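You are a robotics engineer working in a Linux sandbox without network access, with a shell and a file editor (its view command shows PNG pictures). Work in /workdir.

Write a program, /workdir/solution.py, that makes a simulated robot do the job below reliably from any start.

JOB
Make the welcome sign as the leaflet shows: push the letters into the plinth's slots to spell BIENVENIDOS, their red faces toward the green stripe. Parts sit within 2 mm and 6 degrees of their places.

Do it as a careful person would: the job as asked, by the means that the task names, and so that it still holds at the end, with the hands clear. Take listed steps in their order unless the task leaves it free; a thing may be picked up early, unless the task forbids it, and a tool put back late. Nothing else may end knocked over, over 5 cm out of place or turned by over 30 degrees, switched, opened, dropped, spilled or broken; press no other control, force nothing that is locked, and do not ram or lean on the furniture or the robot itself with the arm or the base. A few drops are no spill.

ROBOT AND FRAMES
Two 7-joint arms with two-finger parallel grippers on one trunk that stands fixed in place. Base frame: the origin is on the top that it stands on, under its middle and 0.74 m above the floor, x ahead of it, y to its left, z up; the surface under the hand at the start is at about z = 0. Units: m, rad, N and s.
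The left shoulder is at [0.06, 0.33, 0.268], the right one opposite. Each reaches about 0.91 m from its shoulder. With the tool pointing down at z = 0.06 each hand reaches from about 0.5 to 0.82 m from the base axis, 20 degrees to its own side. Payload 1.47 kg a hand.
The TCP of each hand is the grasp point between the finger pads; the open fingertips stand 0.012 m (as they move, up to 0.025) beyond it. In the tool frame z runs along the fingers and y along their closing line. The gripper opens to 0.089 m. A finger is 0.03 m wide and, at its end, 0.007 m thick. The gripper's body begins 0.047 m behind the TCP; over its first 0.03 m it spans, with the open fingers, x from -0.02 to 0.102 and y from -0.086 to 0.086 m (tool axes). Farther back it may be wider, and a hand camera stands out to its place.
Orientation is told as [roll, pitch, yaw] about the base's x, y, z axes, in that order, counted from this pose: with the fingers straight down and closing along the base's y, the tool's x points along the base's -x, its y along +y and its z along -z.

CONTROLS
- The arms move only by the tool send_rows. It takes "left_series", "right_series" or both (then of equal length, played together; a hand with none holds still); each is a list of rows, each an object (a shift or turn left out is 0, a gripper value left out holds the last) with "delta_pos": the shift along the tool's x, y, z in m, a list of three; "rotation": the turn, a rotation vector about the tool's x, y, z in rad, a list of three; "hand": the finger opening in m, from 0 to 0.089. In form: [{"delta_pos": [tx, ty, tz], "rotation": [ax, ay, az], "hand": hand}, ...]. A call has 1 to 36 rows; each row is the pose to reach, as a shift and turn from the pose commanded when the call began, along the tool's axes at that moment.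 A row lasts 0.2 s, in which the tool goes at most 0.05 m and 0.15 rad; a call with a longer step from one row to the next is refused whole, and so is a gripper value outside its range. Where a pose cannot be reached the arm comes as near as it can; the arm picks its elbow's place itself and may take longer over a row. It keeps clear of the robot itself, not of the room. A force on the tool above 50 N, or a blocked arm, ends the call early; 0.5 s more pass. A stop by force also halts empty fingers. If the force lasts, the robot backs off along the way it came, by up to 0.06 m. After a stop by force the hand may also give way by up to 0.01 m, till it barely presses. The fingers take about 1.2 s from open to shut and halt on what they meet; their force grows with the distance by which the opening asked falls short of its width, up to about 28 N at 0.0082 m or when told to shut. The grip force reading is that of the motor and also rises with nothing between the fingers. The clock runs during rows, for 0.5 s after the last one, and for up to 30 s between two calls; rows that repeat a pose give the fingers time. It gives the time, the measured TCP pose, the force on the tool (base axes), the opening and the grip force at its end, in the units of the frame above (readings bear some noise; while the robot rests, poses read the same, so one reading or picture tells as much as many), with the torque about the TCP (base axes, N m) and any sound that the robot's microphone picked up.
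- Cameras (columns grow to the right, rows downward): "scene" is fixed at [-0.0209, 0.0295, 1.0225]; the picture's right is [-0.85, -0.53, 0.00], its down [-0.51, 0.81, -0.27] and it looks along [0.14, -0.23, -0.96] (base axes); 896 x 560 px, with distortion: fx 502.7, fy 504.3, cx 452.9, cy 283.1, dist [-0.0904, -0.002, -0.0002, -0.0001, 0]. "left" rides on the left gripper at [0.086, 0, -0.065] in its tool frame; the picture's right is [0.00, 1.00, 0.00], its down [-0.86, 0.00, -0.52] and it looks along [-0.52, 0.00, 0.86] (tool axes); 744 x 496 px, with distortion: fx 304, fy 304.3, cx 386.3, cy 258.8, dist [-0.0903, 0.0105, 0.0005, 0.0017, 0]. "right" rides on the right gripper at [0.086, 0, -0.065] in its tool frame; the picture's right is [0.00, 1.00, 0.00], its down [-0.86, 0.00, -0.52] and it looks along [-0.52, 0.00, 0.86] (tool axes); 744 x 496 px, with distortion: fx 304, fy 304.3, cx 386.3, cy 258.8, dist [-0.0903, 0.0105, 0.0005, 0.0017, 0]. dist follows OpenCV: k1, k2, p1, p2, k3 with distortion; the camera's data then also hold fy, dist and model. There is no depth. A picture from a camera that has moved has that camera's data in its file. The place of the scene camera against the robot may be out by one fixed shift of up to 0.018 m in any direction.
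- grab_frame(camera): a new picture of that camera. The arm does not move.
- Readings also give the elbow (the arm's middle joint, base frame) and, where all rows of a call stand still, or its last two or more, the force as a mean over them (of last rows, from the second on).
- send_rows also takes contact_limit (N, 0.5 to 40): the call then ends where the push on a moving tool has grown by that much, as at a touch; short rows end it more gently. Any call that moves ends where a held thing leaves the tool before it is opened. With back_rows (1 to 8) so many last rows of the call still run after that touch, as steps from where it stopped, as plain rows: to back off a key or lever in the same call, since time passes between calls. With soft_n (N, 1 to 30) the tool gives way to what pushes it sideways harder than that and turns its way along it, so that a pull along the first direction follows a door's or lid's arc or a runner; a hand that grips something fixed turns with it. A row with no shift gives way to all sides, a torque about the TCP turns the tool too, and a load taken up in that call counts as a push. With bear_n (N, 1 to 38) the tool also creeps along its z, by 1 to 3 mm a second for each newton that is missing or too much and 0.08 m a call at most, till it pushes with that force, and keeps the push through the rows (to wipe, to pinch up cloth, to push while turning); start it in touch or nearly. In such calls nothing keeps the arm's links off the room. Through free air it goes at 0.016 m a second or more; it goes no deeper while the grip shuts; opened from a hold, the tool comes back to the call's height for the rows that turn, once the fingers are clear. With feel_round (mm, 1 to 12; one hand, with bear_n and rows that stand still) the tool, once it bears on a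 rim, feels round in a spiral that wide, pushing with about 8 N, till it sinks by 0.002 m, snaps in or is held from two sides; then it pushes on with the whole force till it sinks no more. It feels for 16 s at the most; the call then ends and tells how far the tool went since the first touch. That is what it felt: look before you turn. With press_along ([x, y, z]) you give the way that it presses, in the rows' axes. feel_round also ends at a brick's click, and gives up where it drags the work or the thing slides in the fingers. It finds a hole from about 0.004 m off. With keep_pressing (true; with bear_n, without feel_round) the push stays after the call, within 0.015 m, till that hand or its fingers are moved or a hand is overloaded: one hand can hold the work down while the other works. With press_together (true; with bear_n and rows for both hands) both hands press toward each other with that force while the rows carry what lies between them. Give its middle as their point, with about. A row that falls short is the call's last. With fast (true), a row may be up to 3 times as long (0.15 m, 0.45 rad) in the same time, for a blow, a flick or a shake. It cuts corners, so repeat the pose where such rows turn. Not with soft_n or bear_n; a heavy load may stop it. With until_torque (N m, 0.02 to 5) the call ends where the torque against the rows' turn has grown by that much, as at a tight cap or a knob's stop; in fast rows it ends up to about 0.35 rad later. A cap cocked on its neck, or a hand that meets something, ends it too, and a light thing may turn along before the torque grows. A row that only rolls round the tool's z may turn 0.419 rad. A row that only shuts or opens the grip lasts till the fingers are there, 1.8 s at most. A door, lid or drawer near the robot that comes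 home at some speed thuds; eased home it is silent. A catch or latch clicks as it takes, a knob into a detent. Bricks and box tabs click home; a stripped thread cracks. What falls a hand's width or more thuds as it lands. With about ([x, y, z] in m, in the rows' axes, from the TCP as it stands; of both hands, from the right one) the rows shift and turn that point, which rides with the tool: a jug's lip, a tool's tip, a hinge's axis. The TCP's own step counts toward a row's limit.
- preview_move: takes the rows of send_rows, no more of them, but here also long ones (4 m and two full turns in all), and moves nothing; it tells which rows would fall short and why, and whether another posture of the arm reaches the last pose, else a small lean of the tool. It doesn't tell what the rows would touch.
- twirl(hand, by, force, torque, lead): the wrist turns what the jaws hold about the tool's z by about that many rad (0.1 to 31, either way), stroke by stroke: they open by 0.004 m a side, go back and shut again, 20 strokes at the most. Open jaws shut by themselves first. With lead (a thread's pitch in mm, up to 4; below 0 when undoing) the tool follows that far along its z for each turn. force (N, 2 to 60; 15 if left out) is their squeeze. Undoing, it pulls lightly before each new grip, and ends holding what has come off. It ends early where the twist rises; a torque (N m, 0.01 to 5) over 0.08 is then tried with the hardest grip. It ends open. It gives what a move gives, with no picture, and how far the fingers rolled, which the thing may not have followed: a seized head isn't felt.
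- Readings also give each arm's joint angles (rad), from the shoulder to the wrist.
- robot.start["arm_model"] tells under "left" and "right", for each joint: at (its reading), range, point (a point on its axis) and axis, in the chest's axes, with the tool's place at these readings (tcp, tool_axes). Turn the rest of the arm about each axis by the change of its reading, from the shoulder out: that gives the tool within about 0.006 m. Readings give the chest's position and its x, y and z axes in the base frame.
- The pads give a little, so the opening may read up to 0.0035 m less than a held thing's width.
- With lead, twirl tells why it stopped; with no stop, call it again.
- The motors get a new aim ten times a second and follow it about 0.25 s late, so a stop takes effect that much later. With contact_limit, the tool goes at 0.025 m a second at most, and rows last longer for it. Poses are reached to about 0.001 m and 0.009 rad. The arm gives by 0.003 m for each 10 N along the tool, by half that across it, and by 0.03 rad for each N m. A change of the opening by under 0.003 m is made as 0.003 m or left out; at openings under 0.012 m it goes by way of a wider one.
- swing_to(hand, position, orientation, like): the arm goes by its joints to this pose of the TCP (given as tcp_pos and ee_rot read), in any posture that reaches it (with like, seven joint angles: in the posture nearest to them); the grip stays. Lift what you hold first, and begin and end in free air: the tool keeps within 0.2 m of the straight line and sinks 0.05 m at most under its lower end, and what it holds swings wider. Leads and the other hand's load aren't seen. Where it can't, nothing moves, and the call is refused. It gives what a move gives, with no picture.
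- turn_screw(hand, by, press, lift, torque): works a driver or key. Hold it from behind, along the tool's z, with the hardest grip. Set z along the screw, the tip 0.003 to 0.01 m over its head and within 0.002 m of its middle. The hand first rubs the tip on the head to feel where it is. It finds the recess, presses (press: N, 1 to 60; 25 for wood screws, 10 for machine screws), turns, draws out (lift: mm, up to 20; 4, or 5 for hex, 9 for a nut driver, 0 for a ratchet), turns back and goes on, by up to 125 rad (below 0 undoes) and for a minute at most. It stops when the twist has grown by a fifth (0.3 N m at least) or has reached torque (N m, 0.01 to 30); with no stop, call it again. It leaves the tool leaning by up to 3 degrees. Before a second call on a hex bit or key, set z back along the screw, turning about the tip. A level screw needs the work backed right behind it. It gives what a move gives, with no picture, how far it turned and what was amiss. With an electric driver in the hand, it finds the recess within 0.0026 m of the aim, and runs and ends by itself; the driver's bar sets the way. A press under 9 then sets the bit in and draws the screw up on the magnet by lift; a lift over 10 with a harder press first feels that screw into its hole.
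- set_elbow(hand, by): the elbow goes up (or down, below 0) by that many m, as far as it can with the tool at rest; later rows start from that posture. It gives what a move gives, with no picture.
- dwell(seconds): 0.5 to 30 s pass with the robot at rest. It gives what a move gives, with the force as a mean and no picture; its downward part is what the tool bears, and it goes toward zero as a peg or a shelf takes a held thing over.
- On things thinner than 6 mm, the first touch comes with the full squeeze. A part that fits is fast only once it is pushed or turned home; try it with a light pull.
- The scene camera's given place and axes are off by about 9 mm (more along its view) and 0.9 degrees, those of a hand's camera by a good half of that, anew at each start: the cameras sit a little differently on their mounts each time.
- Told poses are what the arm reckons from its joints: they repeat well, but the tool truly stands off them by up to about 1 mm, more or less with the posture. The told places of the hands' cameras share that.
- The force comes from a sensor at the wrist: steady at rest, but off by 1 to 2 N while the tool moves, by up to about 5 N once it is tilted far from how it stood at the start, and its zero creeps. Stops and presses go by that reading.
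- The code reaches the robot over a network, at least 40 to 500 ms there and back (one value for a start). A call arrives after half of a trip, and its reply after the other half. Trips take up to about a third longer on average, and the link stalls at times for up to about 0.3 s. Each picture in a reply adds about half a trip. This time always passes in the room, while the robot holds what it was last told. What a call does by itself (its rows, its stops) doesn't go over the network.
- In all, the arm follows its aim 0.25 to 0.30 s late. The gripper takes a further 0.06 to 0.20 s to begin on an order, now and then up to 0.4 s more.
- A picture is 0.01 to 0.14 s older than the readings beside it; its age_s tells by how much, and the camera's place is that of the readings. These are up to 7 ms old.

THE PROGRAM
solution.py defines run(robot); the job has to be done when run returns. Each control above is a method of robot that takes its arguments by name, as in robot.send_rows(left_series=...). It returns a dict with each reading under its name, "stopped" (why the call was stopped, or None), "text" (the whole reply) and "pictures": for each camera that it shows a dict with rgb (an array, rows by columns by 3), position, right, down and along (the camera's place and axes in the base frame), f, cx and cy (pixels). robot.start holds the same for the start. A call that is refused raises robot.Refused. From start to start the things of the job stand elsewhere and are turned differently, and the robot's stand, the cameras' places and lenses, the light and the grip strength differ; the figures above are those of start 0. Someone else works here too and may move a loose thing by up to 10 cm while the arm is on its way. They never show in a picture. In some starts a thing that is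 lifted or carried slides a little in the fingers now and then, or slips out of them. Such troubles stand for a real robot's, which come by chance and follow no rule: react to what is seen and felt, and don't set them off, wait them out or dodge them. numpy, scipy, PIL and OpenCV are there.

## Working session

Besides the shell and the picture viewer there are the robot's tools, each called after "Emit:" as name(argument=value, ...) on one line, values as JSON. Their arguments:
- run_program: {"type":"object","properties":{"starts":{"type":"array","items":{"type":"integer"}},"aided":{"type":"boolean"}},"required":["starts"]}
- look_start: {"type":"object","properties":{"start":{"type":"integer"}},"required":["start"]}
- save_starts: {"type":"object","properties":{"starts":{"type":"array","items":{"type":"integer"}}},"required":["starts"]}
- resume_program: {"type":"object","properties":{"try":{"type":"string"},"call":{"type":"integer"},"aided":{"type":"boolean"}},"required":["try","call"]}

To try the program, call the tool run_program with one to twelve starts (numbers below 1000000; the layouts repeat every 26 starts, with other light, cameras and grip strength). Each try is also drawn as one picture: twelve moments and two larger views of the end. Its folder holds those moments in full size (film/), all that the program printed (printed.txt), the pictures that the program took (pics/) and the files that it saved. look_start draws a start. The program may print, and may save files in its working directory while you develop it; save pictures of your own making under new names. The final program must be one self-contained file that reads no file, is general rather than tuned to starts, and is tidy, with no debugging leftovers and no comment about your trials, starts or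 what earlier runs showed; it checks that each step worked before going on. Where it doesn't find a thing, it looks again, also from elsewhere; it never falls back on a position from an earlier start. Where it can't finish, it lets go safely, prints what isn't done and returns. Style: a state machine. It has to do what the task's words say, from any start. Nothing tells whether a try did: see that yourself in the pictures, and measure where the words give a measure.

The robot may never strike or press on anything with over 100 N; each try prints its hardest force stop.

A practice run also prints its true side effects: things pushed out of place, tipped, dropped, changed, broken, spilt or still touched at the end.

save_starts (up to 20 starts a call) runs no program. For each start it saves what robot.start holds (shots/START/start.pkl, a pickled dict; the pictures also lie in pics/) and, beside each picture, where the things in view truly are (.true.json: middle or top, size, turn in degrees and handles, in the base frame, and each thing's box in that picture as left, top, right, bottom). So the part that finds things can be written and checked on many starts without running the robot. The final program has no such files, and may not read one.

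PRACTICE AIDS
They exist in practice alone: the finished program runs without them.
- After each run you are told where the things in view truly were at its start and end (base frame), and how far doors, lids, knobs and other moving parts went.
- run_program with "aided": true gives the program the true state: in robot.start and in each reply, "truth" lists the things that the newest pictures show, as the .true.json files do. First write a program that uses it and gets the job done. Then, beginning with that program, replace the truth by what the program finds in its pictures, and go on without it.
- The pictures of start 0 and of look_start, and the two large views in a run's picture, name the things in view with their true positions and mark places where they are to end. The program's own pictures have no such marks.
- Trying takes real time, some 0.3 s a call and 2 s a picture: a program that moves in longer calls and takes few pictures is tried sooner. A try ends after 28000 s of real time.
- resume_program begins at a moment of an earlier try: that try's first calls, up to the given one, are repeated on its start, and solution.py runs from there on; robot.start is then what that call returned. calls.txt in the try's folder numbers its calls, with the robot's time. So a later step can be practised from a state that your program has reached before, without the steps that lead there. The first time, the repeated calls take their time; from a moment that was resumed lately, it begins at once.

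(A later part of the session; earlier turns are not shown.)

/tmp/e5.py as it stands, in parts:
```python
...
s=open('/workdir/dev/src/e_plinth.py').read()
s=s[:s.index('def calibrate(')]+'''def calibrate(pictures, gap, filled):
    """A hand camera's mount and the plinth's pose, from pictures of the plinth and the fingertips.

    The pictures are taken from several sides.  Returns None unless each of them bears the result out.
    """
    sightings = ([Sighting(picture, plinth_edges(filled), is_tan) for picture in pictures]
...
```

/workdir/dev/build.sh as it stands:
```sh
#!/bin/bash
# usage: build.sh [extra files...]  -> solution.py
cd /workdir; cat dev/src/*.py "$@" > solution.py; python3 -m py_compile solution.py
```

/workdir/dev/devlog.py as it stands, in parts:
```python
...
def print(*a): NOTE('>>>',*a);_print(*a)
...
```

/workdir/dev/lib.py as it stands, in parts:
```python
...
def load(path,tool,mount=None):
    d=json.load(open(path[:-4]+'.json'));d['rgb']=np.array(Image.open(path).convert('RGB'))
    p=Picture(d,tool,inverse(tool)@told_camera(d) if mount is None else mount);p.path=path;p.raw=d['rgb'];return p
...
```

Emit:
run_program(starts=[140,142,143,144,145,146,147,148,149,150])

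```text
start 140: the program ran to its end; ended at 682 s after 360 calls; force stops 0; side effects: none; picture: runs/025_start140/film.png
truly, at the start (base frame, m): sign plinth middle [0.217, -0.147, 0.019], turned 99.0 degrees; red letter b middle [0.175, -0.52, 0.043], turned -90.0 degrees; red letter i middle [0.175, 0.21, 0.043], turned -90.0 degrees; red letter e middle [0.235, 0.15, 0.043], turned -90.0 degrees; red letter n middle [0.115, -0.46, 0.043], turned -90.0 degrees; red letter v middle [0.115, 0.21, 0.043], turned -90.0 degrees; red letter e middle [0.235, -0.52, 0.043], turned -90.0 degrees; red letter n middle [0.175, 0.15, 0.043], turned -90.0 degrees; red letter i middle [0.175, -0.46, 0.043], turned -90.0 degrees; red letter d middle [0.115, -0.52, 0.043], turned -90.0 degrees; red letter o middle [0.235, 0.21, 0.043], turned -90.0 degrees; red letter s middle [0.115, 0.15, 0.043], turned -90.0 degrees; leaflet middle [0.469, -0.11, 0.133], turned -106.0 degrees
truly, at the end (base frame, m): sign plinth middle [0.217, -0.147, 0.019], turned 99.0 degrees; red letter b middle [0.246, -0.331, 0.063], turned 99.0 degrees; red letter i middle [0.205, -0.071, 0.063], turned 99.0 degrees; red letter e middle [0.236, -0.267, 0.063], turned 99.0 degrees; red letter n middle [0.211, -0.106, 0.063], turned 99.0 degrees; red letter v middle [0.223, -0.185, 0.063], turned 99.0 degrees; red letter e middle [0.217, -0.145, 0.063], turned 99.0 degrees; red letter n middle [0.23, -0.228, 0.063], turned 99.0 degrees; red letter i middle [0.241, -0.298, 0.063], turned 99.0 degrees; red letter d middle [0.2, -0.039, 0.063], turned 99.0 degrees; red letter o middle [0.194, 0.0, 0.063], turned 99.0 degrees; red letter s middle [0.188, 0.039, 0.063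], turned 99.0 degrees; handle bar middle [0.075, 0.62, 0.018], turned -90.0 degrees
The sign is done.

start 142: the program ran to its end; ended at 643 s after 337 calls; force stops 0; side effects: none; picture: runs/025_start142/film.png
truly, at the start (base frame, m): sign plinth middle [0.202, -0.181, 0.019], turned -81.0 degrees; red letter b middle [0.175, -0.52, 0.043], turned -90.0 degrees; red letter i middle [0.175, 0.21, 0.043], turned -90.0 degrees; red letter e middle [0.235, 0.15, 0.043], turned -90.0 degrees; red letter n middle [0.115, -0.46, 0.043], turned -90.0 degrees; red letter v middle [0.115, 0.21, 0.043], turned -90.0 degrees; red letter e middle [0.235, -0.52, 0.043], turned -90.0 degrees; red letter n middle [0.175, 0.15, 0.043], turned -90.0 degrees; red letter i middle [0.175, -0.46, 0.043], turned -90.0 degrees; red letter d middle [0.115, -0.52, 0.043], turned -90.0 degrees; red letter o middle [0.235, 0.21, 0.043], turned -90.0 degrees; red letter s middle [0.115, 0.15, 0.043], turned -90.0 degrees; leaflet middle [0.482, -0.124, 0.133], turned -82.0 degrees
truly, at the end (base frame, m): sign plinth middle [0.202, -0.181, 0.019], turned -81.0 degrees; red letter b middle [0.174, 0.004, 0.063], turned -81.0 degrees; red letter i middle [0.179, -0.029, 0.063], turned -81.0 degrees; red letter e middle [0.184, -0.061, 0.063], turned -81.0 degrees; red letter n middle [0.208, -0.222, 0.063], turned -81.0 degrees; red letter v middle [0.196, -0.143, 0.063], turned -81.0 degrees; red letter e middle [0.202, -0.183, 0.063], turned -81.0 degrees; red letter n middle [0.19, -0.1, 0.063], turned -81.0 degrees; red letter i middle [0.213, -0.256, 0.063], turned -82.0 degrees; red letter d middle [0.218, -0.289, 0.063], turned -81.0 degrees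; red letter o middle [0.224, -0.328, 0.063], turned -82.0 degrees; red letter s middle [0.23, -0.367, 0.063], turned -82.0 degrees; handle bar middle [0.075, 0.62, 0.018], turned -90.0 degrees
The sign is done.

start 143: the program ran to its end; ended at 1362 s after 608 calls; force stops 0; side effects: none; picture: runs/025_start143/film.png
truly, at the start (base frame, m): sign plinth middle [0.203, -0.192, 0.019], turned -86.0 degrees; red letter b middle [0.175, -0.52, 0.043], turned -90.0 degrees; red letter i middle [0.175, 0.21, 0.043], turned -90.0 degrees; red letter e middle [0.235, 0.15, 0.043], turned -90.0 degrees; red letter n middle [0.115, -0.46, 0.043], turned -90.0 degrees; red letter v middle [0.115, 0.21, 0.043], turned -90.0 degrees; red letter e middle [0.235, -0.52, 0.043], turned -90.0 degrees; red letter n middle [0.175, 0.15, 0.043], turned -90.0 degrees; red letter i middle [0.175, -0.46, 0.043], turned -90.0 degrees; red letter d middle [0.115, -0.52, 0.043], turned -90.0 degrees; red letter o middle [0.235, 0.21, 0.043], turned -90.0 degrees; red letter s middle [0.115, 0.15, 0.043], turned -90.0 degrees; leaflet middle [0.469, -0.221, 0.133], turned -97.0 degrees
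truly, at the end (base frame, m): sign plinth middle [0.203, -0.192, 0.019], turned -86.0 degrees; red letter b middle [0.191, -0.006, 0.063], turned -86.0 degrees; red letter i middle [0.194, -0.039, 0.063], turned -86.0 degrees; red letter e middle [0.196, -0.071, 0.063], turned -86.0 degrees; red letter n middle [0.206, -0.234, 0.063], turned -87.0 degrees; red letter v middle [0.201, -0.154, 0.063], turned -86.0 degrees; red letter e middle [0.204, -0.194, 0.063], turned -86.0 degrees; red letter n middle [0.198, -0.111, 0.063], turned -86.0 degrees; red letter i middle [0.208, -0.268, 0.063], turned -86.0 degrees; red letter d middle [0.211, -0.301, 0.063], turned -86.0 degrees; red letter o middle [0.213, -0.341, 0.063], turned -86.0 degrees; red letter s middle [0.216, -0.379, 0.063], turned -86.0 degrees; handle bar middle [0.075, 0.62, 0.018], turned -90.0 degrees
CARRY: the right arm was stopped on its way
The S has to be put down and gripped afresh.
HAND_OVER: the right arm was stopped on its way
GATHER: the fingers do not get round the S
GATHER: the fingers do not get round the S
GATHER: the fingers do not get round the S
GATHER: the fingers do not get round the S
The sign is done.

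start 144: the program ran to its end; ended at 735 s after 346 calls; force stops 0; side effects: none; picture: runs/025_start144/film.png
truly, at the start (base frame, m): sign plinth middle [0.24, -0.145, 0.019], turned 82.0 degrees; red letter b middle [0.175, -0.52, 0.043], turned -90.0 degrees; red letter i middle [0.175, 0.21, 0.043], turned -90.0 degrees; red letter e middle [0.235, 0.15, 0.043], turned -90.0 degrees; red letter n middle [0.115, -0.46, 0.043], turned -90.0 degrees; red letter v middle [0.115, 0.21, 0.043], turned -90.0 degrees; red letter e middle [0.235, -0.52, 0.043], turned -90.0 degrees; red letter n middle [0.175, 0.15, 0.043], turned -90.0 degrees; red letter i middle [0.175, -0.46, 0.043], turned -90.0 degrees; red letter d middle [0.115, -0.52, 0.043], turned -90.0 degrees; red letter o middle [0.235, 0.21, 0.043], turned -90.0 degrees; red letter s middle [0.115, 0.15, 0.043], turned -90.0 degrees; leaflet middle [0.505, -0.124, 0.133], turned -84.0 degrees
truly, at the end (base frame, m): sign plinth middle [0.24, -0.145, 0.019], turned 82.0 degrees; red letter b middle [0.214, -0.33, 0.063], turned 82.0 degrees; red letter i middle [0.25, -0.069, 0.063], turned 82.0 degrees; red letter e middle [0.24, -0.143, 0.063], turned 82.0 degrees; red letter n middle [0.228, -0.226, 0.063], turned 82.0 degrees; red letter v middle [0.234, -0.183, 0.063], turned 82.0 degrees; red letter e middle [0.223, -0.265, 0.063], turned 82.0 degrees; red letter n middle [0.245, -0.104, 0.063], turned 82.0 degrees; red letter i middle [0.219, -0.297, 0.063], turned 83.0 degrees; red letter d middle [0.254, -0.037, 0.063], turned 82.0 degrees; red letter o middle [0.26, 0.002, 0.063], turned 82.0 degrees; red letter s middle [0.265, 0.041, 0.063], turned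 82.0 degrees; handle bar middle [0.075, 0.62, 0.018], turned -90.0 degrees
The sign is done.

start 145: the program ran to its end; ended at 1050 s after 566 calls; force stops 0; side effects: none; picture: runs/025_start145/film.png
truly, at the start (base frame, m): sign plinth middle [0.206, -0.207, 0.019], turned 89.0 degrees; red letter b middle [0.175, -0.52, 0.043], turned -90.0 degrees; red letter i middle [0.175, 0.21, 0.043], turned -90.0 degrees; red letter e middle [0.235, 0.15, 0.043], turned -90.0 degrees; red letter n middle [0.115, -0.46, 0.043], turned -90.0 degrees; red letter v middle [0.115, 0.21, 0.043], turned -90.0 degrees; red letter e middle [0.235, -0.52, 0.043], turned -90.0 degrees; red letter n middle [0.175, 0.15, 0.043], turned -90.0 degrees; red letter i middle [0.175, -0.46, 0.043], turned -90.0 degrees; red letter d middle [0.115, -0.52, 0.043], turned -90.0 degrees; red letter o middle [0.235, 0.21, 0.043], turned -90.0 degrees; red letter s middle [0.115, 0.15, 0.043], turned -90.0 degrees; leaflet middle [0.409, -0.225, 0.133], turned -98.0 degrees
truly, at the end (base frame, m): sign plinth middle [0.206, -0.207, 0.019], turned 89.0 degrees; red letter b middle [0.203, -0.394, 0.063], turned 89.0 degrees; red letter i middle [0.207, -0.131, 0.063], turned 89.0 degrees; red letter e middle [0.206, -0.206, 0.063], turned 89.0 degrees; red letter n middle [0.204, -0.289, 0.063], turned 89.0 degrees; red letter v middle [0.205, -0.246, 0.063], turned 89.0 degrees; red letter e middle [0.204, -0.329, 0.063], turned 89.0 degrees; red letter n middle [0.206, -0.166, 0.063], turned 89.0 degrees; red letter i middle [0.203, -0.361, 0.063], turned 89.0 degrees; red letter d middle [0.208, -0.098, 0.063], turned 89.0 degrees; red letter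 o middle [0.208, -0.059, 0.063], turned 89.0 degrees; red letter s middle [0.209, -0.02, 0.063], turned 89.0 degrees; handle bar middle [0.075, 0.62, 0.018], turned -90.0 degrees
PICK: the rack is not where it was
INSERT: the V does not go home
The V has to be put down and gripped afresh.
The V has to be put down and gripped afresh.
The sign is done.

start 146: the program ran to its end; ended at 585 s after 343 calls; force stops 0; side effects: none; picture: runs/025_start146/film.png
truly, at the start (base frame, m): sign plinth middle [0.248, -0.181, 0.019], turned -100.0 degrees; red letter b middle [0.175, -0.52, 0.043], turned -90.0 degrees; red letter i middle [0.175, 0.21, 0.043], turned -90.0 degrees; red letter e middle [0.235, 0.15, 0.043], turned -90.0 degrees; red letter n middle [0.115, -0.46, 0.043], turned -90.0 degrees; red letter v middle [0.115, 0.21, 0.043], turned -90.0 degrees; red letter e middle [0.235, -0.52, 0.043], turned -90.0 degrees; red letter n middle [0.175, 0.15, 0.043], turned -90.0 degrees; red letter i middle [0.175, -0.46, 0.043], turned -90.0 degrees; red letter d middle [0.115, -0.52, 0.043], turned -90.0 degrees; red letter o middle [0.235, 0.21, 0.043], turned -90.0 degrees; red letter s middle [0.115, 0.15, 0.043], turned -90.0 degrees; leaflet middle [0.487, -0.097, 0.133], turned -94.0 degrees
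truly, at the end (base frame, m): sign plinth middle [0.248, -0.181, 0.019], turned -100.0 degrees; red letter b middle [0.28, 0.003, 0.063], turned -100.0 degrees; red letter i middle [0.274, -0.03, 0.063], turned -100.0 degrees; red letter e middle [0.269, -0.062, 0.063], turned -100.0 degrees; red letter n middle [0.241, -0.222, 0.063], turned -100.0 degrees; red letter v middle [0.255, -0.143, 0.063], turned -100.0 degrees; red letter e middle [0.248, -0.183, 0.063], turned -100.0 degrees; red letter n middle [0.262, -0.101, 0.063], turned -100.0 degrees; red letter i middle [0.236, -0.256, 0.063], turned -100.0 degrees; red letter d middle [0.23, -0.289, 0.063], turned -100.0 degrees; red letter o middle [0.223, -0.328, 0.063], turned -100.0 degrees; red letter s middle [0.217, -0.366, 0.063], turned -100.0 degrees; handle bar middle [0.075, 0.62, 0.018], turned -90.0 degrees
The sign is done.

start 147: the program ran to its end; ended at 608 s after 348 calls; force stops 0; side effects: none; picture: runs/025_start147/film.png
truly, at the start (base frame, m): sign plinth middle [0.221, -0.197, 0.019], turned -90.0 degrees; red letter b middle [0.175, -0.52, 0.043], turned -90.0 degrees; red letter i middle [0.175, 0.21, 0.043], turned -90.0 degrees; red letter e middle [0.235, 0.15, 0.043], turned -90.0 degrees; red letter n middle [0.115, -0.46, 0.043], turned -90.0 degrees; red letter v middle [0.115, 0.21, 0.043], turned -90.0 degrees; red letter e middle [0.235, -0.52, 0.043], turned -90.0 degrees; red letter n middle [0.175, 0.15, 0.043], turned -90.0 degrees; red letter i middle [0.175, -0.46, 0.043], turned -90.0 degrees; red letter d middle [0.115, -0.52, 0.043], turned -90.0 degrees; red letter o middle [0.235, 0.21, 0.043], turned -90.0 degrees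; red letter s middle [0.115, 0.15, 0.043], turned -90.0 degrees; leaflet middle [0.417, -0.258, 0.133], turned -90.0 degrees
truly, at the end (base frame, m): sign plinth middle [0.221, -0.197, 0.019], turned -90.0 degrees; red letter b middle [0.22, -0.01, 0.063], turned -90.0 degrees; red letter i middle [0.22, -0.044, 0.063], turned -90.0 degrees; red letter e middle [0.22, -0.076, 0.063], turned -90.0 degrees; red letter n middle [0.221, -0.238, 0.063], turned -90.0 degrees; red letter v middle [0.221, -0.159, 0.063], turned -90.0 degrees; red letter e middle [0.221, -0.199, 0.063], turned -90.0 degrees; red letter n middle [0.221, -0.115, 0.063], turned -90.0 degrees; red letter i middle [0.221, -0.273, 0.063], turned -90.0 degrees; red letter d middle [0.221, -0.306, 0.063], turned -90.0 degrees; red letter o middle [0.222, -0.346, 0.063], turned -90.0 degrees; red letter s middle [0.222, -0.385, 0.063], turned -90.0 degrees; handle bar middle [0.075, 0.62, 0.018], turned -90.0 degrees
The sign is done.

start 148: the program ran to its end; ended at 3403 s after 2068 calls; force stops 0; side effects: none; picture: runs/025_start148/film.png
truly, at the start (base frame, m): sign plinth middle [0.194, -0.206, 0.019], turned -92.0 degrees; red letter b middle [0.125, -0.52, 0.043], turned -90.0 degrees; red letter i middle [0.125, 0.21, 0.043], turned -90.0 degrees; red letter e middle [0.185, 0.15, 0.043], turned -90.0 degrees; red letter n middle [0.065, -0.46, 0.043], turned -90.0 degrees; red letter v middle [0.065, 0.21, 0.043], turned -90.0 degrees; red letter e middle [0.185, -0.52, 0.043], turned -90.0 degrees; red letter n middle [0.125, 0.15, 0.043], turned -90.0 degrees; red letter i middle [0.125, -0.46, 0.043], turned -90.0 degrees; red letter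 d middle [0.065, -0.52, 0.043], turned -90.0 degrees; red letter o middle [0.185, 0.21, 0.043], turned -90.0 degrees; red letter s middle [0.065, 0.15, 0.043], turned -90.0 degrees; leaflet middle [0.385, -0.054, 0.133], turned -94.0 degrees
truly, at the end (base frame, m): sign plinth middle [0.194, -0.206, 0.019], turned -92.0 degrees; red letter b middle [0.202, -0.019, 0.063], turned -93.0 degrees; red letter i middle [0.201, -0.053, 0.063], turned -93.0 degrees; red letter e middle [0.199, -0.085, 0.063], turned -92.0 degrees; red letter n middle [0.065, -0.46, 0.043], turned -90.0 degrees; red letter v middle [0.065, 0.21, 0.043], turned -90.0 degrees; red letter n middle [0.198, -0.124, 0.063], turned -92.0 degrees; red letter i middle [0.125, -0.46, 0.043], turned -90.0 degrees; red letter d middle [0.065, -0.52, 0.043], turned -90.0 degrees; red letter o middle [0.185, 0.21, 0.043], turned -90.0 degrees; red letter s middle [0.065, 0.15, 0.043], turned -90.0 degrees; handle bar middle [0.025, 0.62, 0.018], turned -90.0 degrees; orange key middle [0.063, 0.455, 0.031], turned -90.0 degrees; cross divider middle [0.125, 0.595, 0.03], turned -90.0 degrees
PICK: the left hand was stopped short
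PICK: the left hand was stopped short
PICK: the left hand was stopped short
PICK: the left hand was stopped short
PICK: the left hand was stopped short
PICK: the left hand was stopped short
PICK: the left hand was stopped short
PICK: the left hand was stopped short
PICK: the left hand was stopped short
PICK: the left hand was stopped short
PICK: the left hand was stopped short
PICK: the left hand was stopped short
PICK: the left hand was stopped short
PICK: the left hand was stopped short
PICK: the left hand was stopped short
PICK: the left hand was stopped short
PICK: the left hand was stopped short
PICK: the left hand was stopped short
PICK: the left hand was stopped short
PICK: the left hand was stopped short
PICK: the left hand was stopped short
PICK: the left hand was stopped short
PICK: the left hand was stopped short
PICK: the left hand was stopped short
PICK: the left hand was stopped short
PICK: the left hand was stopped short
PICK: the left hand was stopped short
PICK: the left hand was stopped short
PICK: the left hand was stopped short
PICK: the left hand was stopped short
PICK: the left hand was stopped short
PICK: the left hand was stopped short
PICK: the left hand was stopped short
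PICK: the left hand was stopped short
PICK: the left hand was stopped short
PICK: the left hand was stopped short
PICK: the left hand was stopped short
PICK: the left hand was stopped short
PICK: the left hand was stopped short
PICK: the left hand was stopped short
PICK: the left hand was stopped short
Not done: the V in slot 5, the E in slot 6, the N in slot 7, the I in slot 8, the D in slot 9, the O in slot 10, the S in slot 11

start 149: the program ran to its end; ended at 591 s after 347 calls; force stops 0; side effects: none; picture: runs/025_start149/film.png
truly, at the start (base frame, m): sign plinth middle [0.211, -0.135, 0.019], turned -96.0 degrees; red letter b middle [0.175, -0.52, 0.043], turned -90.0 degrees; red letter i middle [0.175, 0.21, 0.043], turned -90.0 degrees; red letter e middle [0.235, 0.15, 0.043], turned -90.0 degrees; red letter n middle [0.115, -0.46, 0.043], turned -90.0 degrees; red letter v middle [0.115, 0.21, 0.043], turned -90.0 degrees; red letter e middle [0.235, -0.52, 0.043], turned -90.0 degrees; red letter n middle [0.175, 0.15, 0.043], turned -90.0 degrees; red letter i middle [0.175, -0.46, 0.043], turned -90.0 degrees; red letter d middle [0.115, -0.52, 0.043], turned -90.0 degrees; red letter o middle [0.235, 0.21, 0.043], turned -90.0 degrees; red letter s middle [0.115, 0.15, 0.043], turned -90.0 degrees; leaflet middle [0.494, -0.095, 0.133], turned -90.0 degrees
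truly, at the end (base frame, m): sign plinth middle [0.211, -0.135, 0.019], turned -96.0 degrees; red letter b middle [0.232, 0.051, 0.063], turned -96.0 degrees; red letter i middle [0.228, 0.017, 0.063], turned -97.0 degrees; red letter e middle [0.225, -0.014, 0.063], turned -96.0 degrees; red letter n middle [0.206, -0.176, 0.063], turned -96.0 degrees; red letter v middle [0.215, -0.097, 0.063], turned -97.0 degrees; red letter e middle [0.211, -0.137, 0.063], turned -96.0 degrees; red letter n middle [0.22, -0.054, 0.063], turned -97.0 degrees; red letter i middle [0.202, -0.211, 0.063], turned -97.0 degrees; red letter d middle [0.199, -0.244, 0.063], turned -96.0 degrees; red letter o middle [0.194, -0.283, 0.063], turned -97.0 degrees; red letter s middle [0.19, -0.322, 0.063], turned -97.0 degrees; handle bar middle [0.075, 0.62, 0.018], turned -90.0 degrees
RELEASE: the right hand does not come up
The sign is done.

start 150: the program ran to its end; ended at 604 s after 344 calls; force stops 0; side effects: none; picture: runs/025_start150/film.png
truly, at the start (base frame, m): sign plinth middle [0.233, -0.187, 0.019], turned -89.0 degrees; red letter b middle [0.175, -0.52, 0.043], turned -90.0 degrees; red letter i middle [0.175, 0.21, 0.043], turned -90.0 degrees; red letter e middle [0.235, 0.15, 0.043], turned -90.0 degrees; red letter n middle [0.115, -0.46, 0.043], turned -90.0 degrees; red letter v middle [0.115, 0.21, 0.043], turned -90.0 degrees; red letter e middle [0.235, -0.52, 0.043], turned -90.0 degrees; red letter n middle [0.175, 0.15, 0.043], turned -90.0 degrees; red letter i middle [0.175, -0.46, 0.043], turned -90.0 degrees; red letter d middle [0.115, -0.52, 0.043], turned -90.0 degrees; red letter o middle [0.235, 0.21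, 0.043], turned -90.0 degrees; red letter s middle [0.115, 0.15, 0.043], turned -90.0 degrees; leaflet middle [0.482, -0.108, 0.133], turned -85.0 degrees
truly, at the end (base frame, m): sign plinth middle [0.233, -0.187, 0.019], turned -89.0 degrees; red letter b middle [0.231, 0.0, 0.063], turned -90.0 degrees; red letter i middle [0.231, -0.034, 0.063], turned -89.0 degrees; red letter e middle [0.232, -0.066, 0.063], turned -89.0 degrees; red letter v middle [0.232, -0.149, 0.063], turned -89.0 degrees; red letter e middle [0.233, -0.189, 0.063], turned -90.0 degrees; red letter n middle [0.232, -0.105, 0.063], turned -90.0 degrees; red letter i middle [0.233, -0.263, 0.063], turned -90.0 degrees; red letter d middle [0.234, -0.296, 0.063], turned -90.0 degrees; red letter o middle [0.234, -0.336, 0.063], turned -89.0 degrees; red letter s middle [0.234, -0.375, 0.063], turned -90.0 degrees; handle bar middle [0.075, 0.62, 0.018], turned -90.0 degrees
The sign is done.
```

```bash
cd /workdir; ls runs/025_start148 | head; wc -l runs/025_start148/calls.txt; sed -n 150,215p runs/025_start148/calls.txt | cut -c1-260
```

```text
calls.txt
film
film.png
pics
printed.txt
solution.py
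1917 runs/025_start148/calls.txt
150 255.4 s send_rows
151 257.7 s send_rows
152 259.7 s send_rows
153 261.4 s send_rows
154 262.9 s send_rows
155 267.1 s swing_to
156 268.7 s swing_to
157 271.1 s swing_to
158 274.9 s swing_to
159 278.0 s swing_to
160 279.6 s swing_to
161 280.9 s swing_to
162 284.3 s swing_to
163 288.5 s swing_to
164 290.0 s swing_to
165 292.0 s send_rows
166 293.6 s send_rows
167 294.7 s send_rows
168 295.7 s send_rows
169 296.8 s send_rows
170 299.5 s swing_to
171 301.6 s swing_to
172 302.8 s dwell
173 303.0 s grab_frame
174 304.2 s swing_to
175 305.4 s dwell
176 305.6 s grab_frame
177 309.6 s swing_to
178 312.9 s swing_to
179 315.6 s swing_to
180 318.0 s swing_to
181 319.2 s dwell
182 319.4 s grab_frame
183 321.0 s swing_to
184 322.2 s dwell
185 322.4 s grab_frame
186 325.7 s swing_to
187 328.6 s swing_to
188 331.1 s swing_to
189 333.6 s swing_to
190 336.0 s swing_to
191 338.2 s swing_to
192 341.1 s swing_to
193 342.3 s dwell
194 342.5 s grab_frame
195 345.0 s swing_to
196 346.2 s dwell
197 346.4 s grab_frame
198 347.8 s swing_to
199 348.9 s dwell
200 349.1 s grab_frame
201 351.9 s swing_to
202 357.9 s swing_to
203 360.6 s swing_to
204 362.4 s swing_to
205 364.5 s swing_to
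206 367.9 s swing_to
207 369.3 s swing_to
208 370.6 s swing_to
209 371.9 s send_rows
210 373.2 s send_rows
211 374.2 s send_rows
212 375.3 s send_rows
213 378.2 s swing_to
214 380.0 s swing_to
215 381.2 s dwell
```

View /workdir/runs/025_start148/film.png

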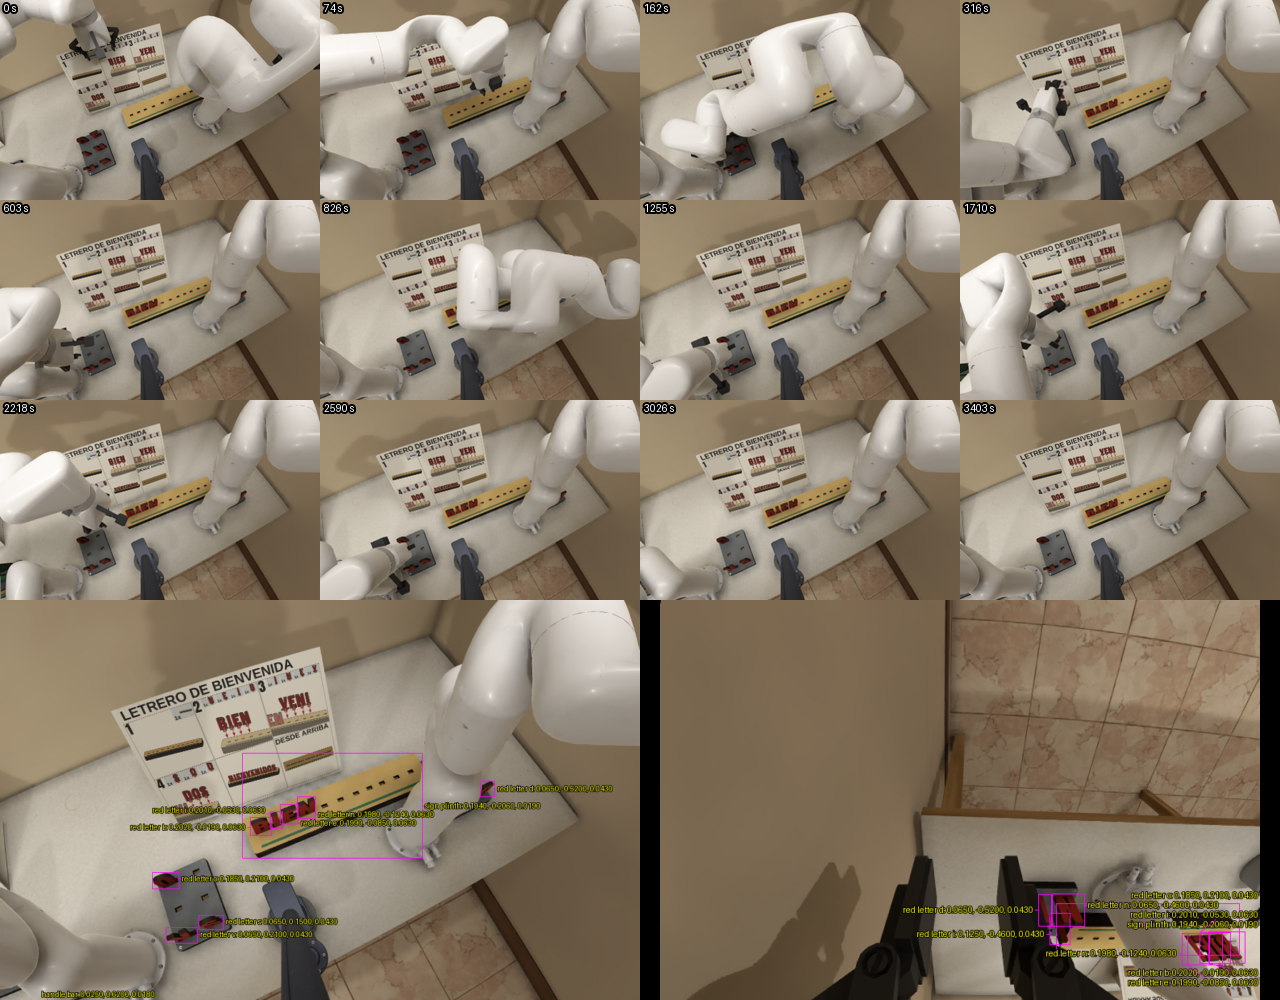

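```bash
cd /workdir; ls shots | tr '\n' ' '; python3 - <<'EOF'
import json,glob,re,numpy as np
for d in sorted(glob.glob('shots/*'),key=lambda s:int(s.split('/')[1]) if s.split('/')[1].isdigit() else -1):
    T={}
    for f in glob.glob(d+'/**/*.true.json',recursive=True):
        j=json.load(open(f))
        L=j if isinstance(j,list) else j.get('things',j)
        for t in L:
            T.setdefault(t['name'],[]).append(t.get('centre'))
    print(d,{k[11:] if 'letter' in k else k[:6]:np.round(v[0][:2],3).tolist() for k,v in T.items() if k in('red letter o','red letter s','red letter v','sign plinth','leaflet')})
EOF
```

```text
0 1 10 12 13 14 15 16 17 18 19 2 20 21 22 23 24 25 26 27 28 3 4 5 6 7 8 9 shots/0 {'sign p': [0.244, -0.181], 'v': [0.115, 0.21], 'o': [0.235, 0.21], 's': [0.115, 0.15], 'leafle': [0.504, -0.119]}
shots/1 {'sign p': [0.241, -0.189], 'v': [0.115, 0.21], 'o': [0.235, 0.21], 's': [0.115, 0.15], 'leafle': [0.465, -0.161]}
shots/2 {'sign p': [0.301, -0.275], 'v': [0.115, 0.21], 'o': [0.235, 0.21], 's': [0.115, 0.15], 'leafle': [0.508, -0.168]}
shots/3 {'sign p': [0.26, -0.15], 'v': [0.115, 0.21], 'o': [0.235, 0.21], 's': [0.115, 0.15], 'leafle': [0.48, -0.135]}
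shots/4 {'sign p': [0.233, -0.121], 'v': [0.115, 0.21], 'o': [0.235, 0.21], 's': [0.115, 0.15], 'leafle': [0.505, -0.089]}
shots/5 {'sign p': [0.217, -0.172], 'v': [0.115, 0.21], 'o': [0.235, 0.21], 's': [0.115, 0.15], 'leafle': [0.512, -0.183]}
shots/6 {'sign p': [0.222, -0.182], 'v': [0.115, 0.21], 'o': [0.235, 0.21], 's': [0.115, 0.15], 'leafle': [0.437, -0.174]}
shots/7 {'sign p': [0.233, -0.206], 'v': [0.115, 0.21], 'o': [0.235, 0.21], 's': [0.115, 0.15], 'leafle': [0.482, -0.258]}
shots/8 {'sign p': [0.216, -0.208], 'v': [0.115, 0.21], 'o': [0.235, 0.21], 's': [0.115, 0.15], 'leafle': [0.433, -0.077]}
shots/9 {'sign p': [0.226, -0.156], 'v': [0.115, 0.21], 'o': [0.235, 0.21], 's': [0.115, 0.15], 'leafle': [0.497, -0.144]}
shots/10 {'sign p': [0.217, -0.147], 'v': [0.115, 0.21], 'o': [0.235, 0.21], 's': [0.115, 0.15], 'leafle': [0.469, -0.11]}
shots/12 {'sign p': [0.202, -0.181], 'v': [0.115, 0.21], 'o': [0.235, 0.21], 's': [0.115, 0.15], 'leafle': [0.482, -0.124]}
shots/13 {'sign p': [0.203, -0.192], 'v': [0.115, 0.21], 'o': [0.235, 0.21], 's': [0.115, 0.15], 'leafle': [0.469, -0.221]}
shots/14 {'sign p': [0.24, -0.145], 'v': [0.115, 0.21], 'o': [0.235, 0.21], 's': [0.115, 0.15], 'leafle': [0.505, -0.124]}
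shots/15 {'sign p': [0.206, -0.207], 'v': [0.115, 0.21], 'o': [0.235, 0.21], 's': [0.115, 0.15], 'leafle': [0.409, -0.225]}
shots/16 {'sign p': [0.248, -0.181], 'v': [0.115, 0.21], 'o': [0.235, 0.21], 's': [0.115, 0.15], 'leafle': [0.487, -0.097]}
shots/17 {'sign p': [0.221, -0.197], 'v': [0.115, 0.21], 'o': [0.235, 0.21], 's': [0.115, 0.15], 'leafle': [0.417, -0.258]}
shots/18 {'sign p': [0.194, -0.206], 'v': [0.065, 0.21], 'o': [0.185, 0.21], 's': [0.065, 0.15], 'leafle': [0.385, -0.054]}
shots/19 {'sign p': [0.211, -0.135], 'v': [0.115, 0.21], 'o': [0.235, 0.21], 's': [0.115, 0.15], 'leafle': [0.494, -0.095]}
shots/20 {'sign p': [0.233, -0.187], 'v': [0.115, 0.21], 'o': [0.235, 0.21], 's': [0.115, 0.15], 'leafle': [0.482, -0.108]}
shots/21 {'sign p': [0.219, -0.164], 'v': [0.115, 0.21], 'o': [0.235, 0.21], 's': [0.115, 0.15], 'leafle': [0.489, -0.161]}
shots/22 {'sign p': [0.222, -0.167], 'v': [0.115, 0.21], 'o': [0.235, 0.21], 's': [0.115, 0.15], 'leafle': [0.446, -0.179]}
shots/23 {'sign p': [0.222, -0.179], 'v': [0.115, 0.21], 'o': [0.235, 0.21], 's': [0.115, 0.15], 'leafle': [0.442, -0.128]}
shots/24 {'sign p': [0.21, -0.197], 'v': [0.115, 0.21], 'o': [0.235, 0.21], 's': [0.115, 0.15], 'leafle': [0.486, -0.247]}
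shots/25 {'sign p': [0.255, -0.112], 'v': [0.115, 0.21], 'o': [0.235, 0.21], 's': [0.115, 0.15], 'leafle': [0.5, -0.138]}
shots/26 {'sign p': [0.244, -0.181], 'v': [0.115, 0.21], 'o': [0.235, 0.21], 's': [0.115, 0.15], 'leafle': [0.504, -0.119]}
shots/27 {'sign p': [0.241, -0.189], 'v': [0.115, 0.21], 'o': [0.235, 0.21], 's': [0.115, 0.15], 'leafle': [0.465, -0.161]}
shots/28 {'sign p': [0.301, -0.275], 'v': [0.115, 0.21], 'o': [0.235, 0.21], 's': [0.115, 0.15], 'leafle': [0.508, -0.168]}
```

```bash
cd /workdir; cat dev/lib.py | head -80; cat /tmp/fake.py; cat /tmp/scen.py
```

```text
import glob,json,pickle,sys,time,os
from PIL import Image
exec(''.join(open(f).read() for f in sorted(glob.glob('/workdir/dev/src/*.py'))))
def NOTE(*a): print("   note",*a)
np.set_printoptions(precision=4, suppress=True, linewidth=220)
def load(path,tool,mount=None):
    d=json.load(open(path[:-4]+'.json'));d['rgb']=np.array(Image.open(path).convert('RGB'))
    p=Picture(d,tool,inverse(tool)@told_camera(d) if mount is None else mount);p.path=path;p.raw=d['rgb'];return p
def pics(run,cam): return [load(f) for f in sorted(glob.glob(f'/workdir/runs/{run}/pics/*_{cam}.png'))]
def yaw_of(P): return np.degrees(np.arctan2(P[1,0],P[0,0]))
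def draw(p,pts,sc=2,col=(255,0,255),img=None):
    if img is None: img=cv2.resize(p.raw[...,::-1],None,fx=sc,fy=sc,interpolation=cv2.INTER_CUBIC)
    for u,v in p.project(pts): cv2.circle(img,(int(((u+.5)*sc-.5)*16),int(((v+.5)*sc-.5)*16)),12,col,-1,cv2.LINE_AA,4)
    return img
def runlog(run):
    log=pickle.load(open(f'/workdir/runs/{run}/log.pkl','rb'))
    fs=sorted(glob.glob(f'/workdir/runs/{run}/pics/*.png'),key=lambda f:int(os.path.basename(f).split('_')[0]));fs=[f for f in fs if '/000_' not in f]
    g=[e for e in log if e['control']=='grab_frame']
    assert len(g)==len(fs),(len(g),len(fs))
    for e,f in zip(g,fs): e['file']=f;e['cam']=e['args']['camera']
    return log
def pic_of(e,mount=None): return load(e['file'],e['tools'][e['cam']],(e['mounts'].get(e['cam']) if mount is None else mount))
sys.path.append('/workdir/dev');from mont import mont
class FakeRobot:
    class Refused(Exception): pass
    def __init__(s):
        s.start={}
        for h in HANDS:
            T=tool_at(h,PARKED);s.start.update({h+'_tcp_pos':T[:3,3],h+'_ee_rot':Rotation.from_matrix(T[:3,:3]@TOOL_DOWN).as_euler('xyz'),h+'_joint angles':PARKED,h+'_finger_gap':0.03})
def job_for(s):
    j=SignMaker(FakeRobot());d=s['es'][0]['job'];j.note_plinth(d['plinth']);j.racks=d['racks'];j.stock=[Letter(GLYPHS[g],p) for g,p in d['stock']];j.empty=list(range(min(d['filled'],10),11))
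    j.space.leaflet=Easel(leaflet_of(s),0.215);return j
def job_at(e):
    d=e['job'];j=SignMaker(FakeRobot());j.note_plinth(d['plinth']);j.racks=d['racks'];j.stock=[Letter(GLYPHS[g],p) for g,p in d['stock']];j.empty=d['empty']
    j.space.leaflet=d['leaflet'] and Easel(*d['leaflet']);j.letter=Letter(GLYPHS[d['letter']],d['place']);j.hold=d['hold'];j.cell.readings.update(e['reply']);return j
exec(open('/workdir/dev/lib.py').read());exec(open('/tmp/fake.py').read())
def NOTE(*a):pass
def layout(n):
    seen={}
    for s in (n,n+26):
      for f in glob.glob(f'/workdir/shots/{s}/pics/*.true.json'):
        d=json.load(open(f));d=d if isinstance(d,list) else d.get('things',d)
        for t in d:
            if t['name']!='leaflet' or t['centre'][1]<0.3: seen[t['name']]=t
    return seen
LAY={n:layout(n) for n in range(26)};LAY={n:l for n,l in LAY.items() if 'sign plinth' in l and 'leaflet' in l}
def scene(n,k,rng):
    L=LAY[n];j=SignMaker(FakeRobot());t=L['sign plinth']
    j.note_plinth(pose((*t['centre'][:2],PLINTH_HEIGHT),np.radians(t['yaw'])*UP))
    x=0.125 if n==18 else 0.175
    j.racks=[pose((x,y,RACK_HEIGHT),-np.pi/2*UP) for y in (-0.49,0.18)]
    seats=[seat(r,*s) for r in j.racks for s in RACK_SLOTS];seats=[seats[i] for i in rng.permutation(12)]
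    j.stock=[Letter(GLYPHS[WORD[i]],seats[i]) for i in range(k+1,11)];j.empty=list(range(k,11))
    t=L['leaflet'];j.space.leaflet=Easel(pose((*t['centre'][:2],0),np.radians(t['yaw'])*UP)@pose((0,-0.0965,0)),0.215)
    j.letter=Letter(GLYPHS[WORD[k]],seats[k]);return j
def flat_at(x,y,yaw,up,z=0): return pose((x,y,z+THICKNESS/2),yaw*UP)@pose(turn=(up*np.pi/2,0,0))@pose(-LETTER_MIDDLE)
def plot(j,extra=(),sc=500):
    im=np.full((int(0.75*sc),int(1.3*sc),3),255,np.uint8)
    P=lambda p:np.round(np.column_stack(((0.5-p[:,1])*sc,(0.65-p[:,0])*sc))).astype(np.int32)
    for b in j.boxes()[1:]:
        c=apply(b.frame,lattice(*[(-1,1)]*3).reshape(-1,3)*b.half)
        if b.half[2]>0.03 and b.half[0]>0.1: c=apply(j.space.easel.foot,[(s*0.215,t,0) for s in(-1,1) for t in (0,0.155)])
        cv2.polylines(im,[cv2.convexHull(P(c))],True,(120,120,120),1)
    for c,r in (((0,0),0.04),((0.06,0.33),0.065),((0.06,-0.33),0.065)): cv2.circle(im,tuple(P(np.array([c]))[0]),int(r*sc),(0,0,0),1)
    for pts,col in extra: cv2.polylines(im,[cv2.convexHull(P(pts))],True,col,1)
    return im
def sheet(ims,cols,out='/workdir/dev/m1.png'):
    ims=list(ims)+[ims[0]*0]*(-len(ims)%cols);cv2.imwrite(out,np.vstack([np.hstack(ims[i:i+cols]) for i in range(0,len(ims),cols)]))
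```

```bash
cd /workdir; ls -d runs/*start18 runs/*start44 runs/*start122; for d in runs/*start18 runs/*start44; do echo == $d; tail -3 $d/printed.txt | cut -c1-200; [ -f $d/notes.txt ] && grep -n "choose\|>>>" $d/notes.txt | cut -c1-170; done
```

```text
runs/008_start44
runs/018_start18
== runs/018_start18
PICK: the right hand was stopped short
Not done: ENVENIDOS
filled 2 calls 136 clock 224.9
72:choose B right [('right', 0.027)]
108:choose I right [('left', 0.021), ('right', 0.032), ('right', 0.023)]
142:choose E right [('left', 0.03), ('right', 0.037), ('right', 0.033)]
152:>>> PICK: the right hand was stopped short
169:>>> Not done: ENVENIDOS
== runs/008_start44
   #55 79.2 swing r [0.2755, -0.0194, 0.485] [-1.016, -0.93, 2.068] F[0.0, -0.6, 0.1] gap 0.03 0.2 q[1.83, -1.29, -0.5, 2.63, -1.38, 0.8, -2.76]   
   #56 83.0 swing r [0.174, -0.1059, 0.2204] [-0.002, 0.0, -3.14] F[0.1, -0.1, 0.0] gap 0.03 0.0 q[-0.01, -0.39, 0.87, 2.31, -2.82, -1.11, -2.48]   
   #57 pic rightls: cannot access 'runs/*start122': No such file or directory
```

```bash
cd /workdir; sed -n 140,172p runs/018_start18/notes.txt | cut -c1-260; cat > dev/exp9.py <<'EOF'
MOST_SETBACKS=3
EOF
dev/build.sh dev/devlog.py dev/exp9.py
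```

```text
   #111 183.9 send_ r [199.7 -59.2 184.8] [0.0 1.1 87.4] F[-0.4, 0.4, -0.3] g30.0   
== CHOOSE
choose E right [('left', 0.03), ('right', 0.037), ('right', 0.033)]
== PICK
   #112 185.8 swing r [185.2 149.7 189.9] [0.3 0.1 89.8] F[-0.3, 0.0, -0.1] g30.0 q[1.6,0.1,-0.3,2.0,0.1,1.0,2.8]  
   #114 pic right
fit_rack 129 [0.0002 0.0005 0.0009]
   #115 188.8 send_ r [185.2 149.7 109.1] [0.3 0.0 89.7] F[-0.3, -0.2, 0.1] g30.0   
   #116 191.1 send_ r [185.4 149.1 69.2] [0.3 0.0 89.8] F[-0.1, -0.2, 0.0] g30.0  cont=8 
   #117 192.9 send_ r [185.4 149.0 69.0] [-0.2 0.1 89.7] F[-0.2, -0.2, 0.0] g8.7   
   #118 194.6 send_ r [185.2 149.6 89.3] [-0.2 0.1 89.7] F[-0.3, -0.2, -0.3] g8.7   
   #119 196.3 send_ r [185.2 149.4 189.7] [-0.2 0.2 89.7] F[-0.2, -0.1, -0.2] g0.0   the held thing left the tool
>>> PICK: the right hand was stopped short
== RECOVER
   #120 197.9 send_ r [185.2 149.6 189.6] [-0.2 0.1 89.7] F[-0.1, -0.1, -0.2] g30.0   
   #121 198.8 send_ r [185.2 149.6 189.6] [-0.2 0.1 89.7] F[-0.2, 0.0, -0.2] g30.0   
== SEARCH
   #122 205.0 swing r [193.5 149.9 224.4] [0.2 -0.1 0.2] F[-0.3, 0.0, -0.2] g30.0 q[1.6,0.1,-0.3,1.9,0.0,1.1,-1.9]  
   #124 pic right
   #125 209.3 swing r [149.8 151.4 228.0] [0.1 -0.3 66.8] F[-0.1, -0.1, 0.0] g30.0 q[0.5,0.1,0.9,2.0,-0.1,1.1,-2.9]  
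   #126 211.0 swing r [212.0 205.0 203.3] [14.7 -0.7 68.7] F[-0.7, -0.8, 0.1] g30.0 q[0.2,0.8,1.3,1.7,-0.5,1.2,-2.7]  
   #127 212.3 swing r [184.6 157.7 224.7] [-0.1 -0.3 90.0] F[-0.4, -0.1, -0.3] g30.0 q[0.1,0.9,1.7,1.9,-0.9,1.4,-2.8]  
   #129 pic right
   #130 215.7 swing r [161.9 -30.4 219.7] [-8.4 5.6 65.2] F[0.0, 0.3, -0.3] g30.0 q[-0.5,1.0,2.1,2.4,-0.8,1.6,-2.2]  
   #131 220.1 swing r [177.1 149.6 224.8] [0.1 0.0 179.8] F[-0.2, -0.5, -0.2] g30.0 q[-0.5,-0.5,1.6,1.9,0.6,1.2,0.9]  
   #133 pic right
   #134 223.7 swing r [185.5 141.3 225.1] [0.0 0.1 -89.7] F[-0.2, -0.1, -0.2] g30.0 q[-0.0,0.4,1.5,2.0,-0.4,1.2,0.0]  
   #136 pic right
== GIVE_UP
>>> Not done: ENVENIDOS
== FINISH
```

Emit:
run_program(starts=[148], aided=true)

```text
start 148: the program ran to its end; ended at 515 s after 310 calls; force stops 0; side effects: none; picture: runs/026_start148/film.png
truly, at the start (base frame, m): sign plinth middle [0.194, -0.206, 0.019], turned -92.0 degrees; red letter b middle [0.125, -0.52, 0.043], turned -90.0 degrees; red letter i middle [0.125, 0.21, 0.043], turned -90.0 degrees; red letter e middle [0.185, 0.15, 0.043], turned -90.0 degrees; red letter n middle [0.065, -0.46, 0.043], turned -90.0 degrees; red letter v middle [0.065, 0.21, 0.043], turned -90.0 degrees; red letter e middle [0.185, -0.52, 0.043], turned -90.0 degrees; red letter n middle [0.125, 0.15, 0.043], turned -90.0 degrees; red letter i middle [0.125, -0.46, 0.043], turned -90.0 degrees; red letter d middle [0.065, -0.52, 0.043], turned -90.0 degrees; red letter o middle [0.185, 0.21, 0.043], turned -90.0 degrees; red letter s middle [0.065, 0.15, 0.043], turned -90.0 degrees; leaflet middle [0.385, -0.054, 0.133], turned -94.0 degrees
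truly, at the end (base frame, m): sign plinth middle [0.194, -0.206, 0.019], turned -92.0 degrees; red letter b middle [0.202, -0.019, 0.063], turned -92.0 degrees; red letter i middle [0.2, -0.053, 0.063], turned -93.0 degrees; red letter e middle [0.199, -0.085, 0.063], turned -92.0 degrees; red letter n middle [0.065, -0.46, 0.043], turned -90.0 degrees; red letter v middle [0.065, 0.21, 0.043], turned -90.0 degrees; red letter n middle [0.198, -0.124, 0.063], turned -93.0 degrees; red letter i middle [0.125, -0.46, 0.043], turned -90.0 degrees; red letter d middle [0.065, -0.52, 0.043], turned -90.0 degrees; red letter o middle [0.185, 0.21, 0.043], turned -90.0 degrees; red letter s middle [0.065, 0.15, 0.043], turned -90.0 degrees; handle bar middle [0.025, 0.62, 0.018], turned -90.0 degrees; orange key middle [0.063, 0.455, 0.031], turned -90.0 degrees; cross divider middle [0.125, 0.595, 0.03], turned -90.0 degrees
PICK: the left hand was stopped short
PICK: the left hand was stopped short
PICK: the left hand was stopped short
PICK: the left hand was stopped short
Not done: the V in slot 5, the E in slot 6, the N in slot 7, the I in slot 8, the D in slot 9, the O in slot 10, the S in slot 11
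filled 4 calls 310 clock 515.0
```

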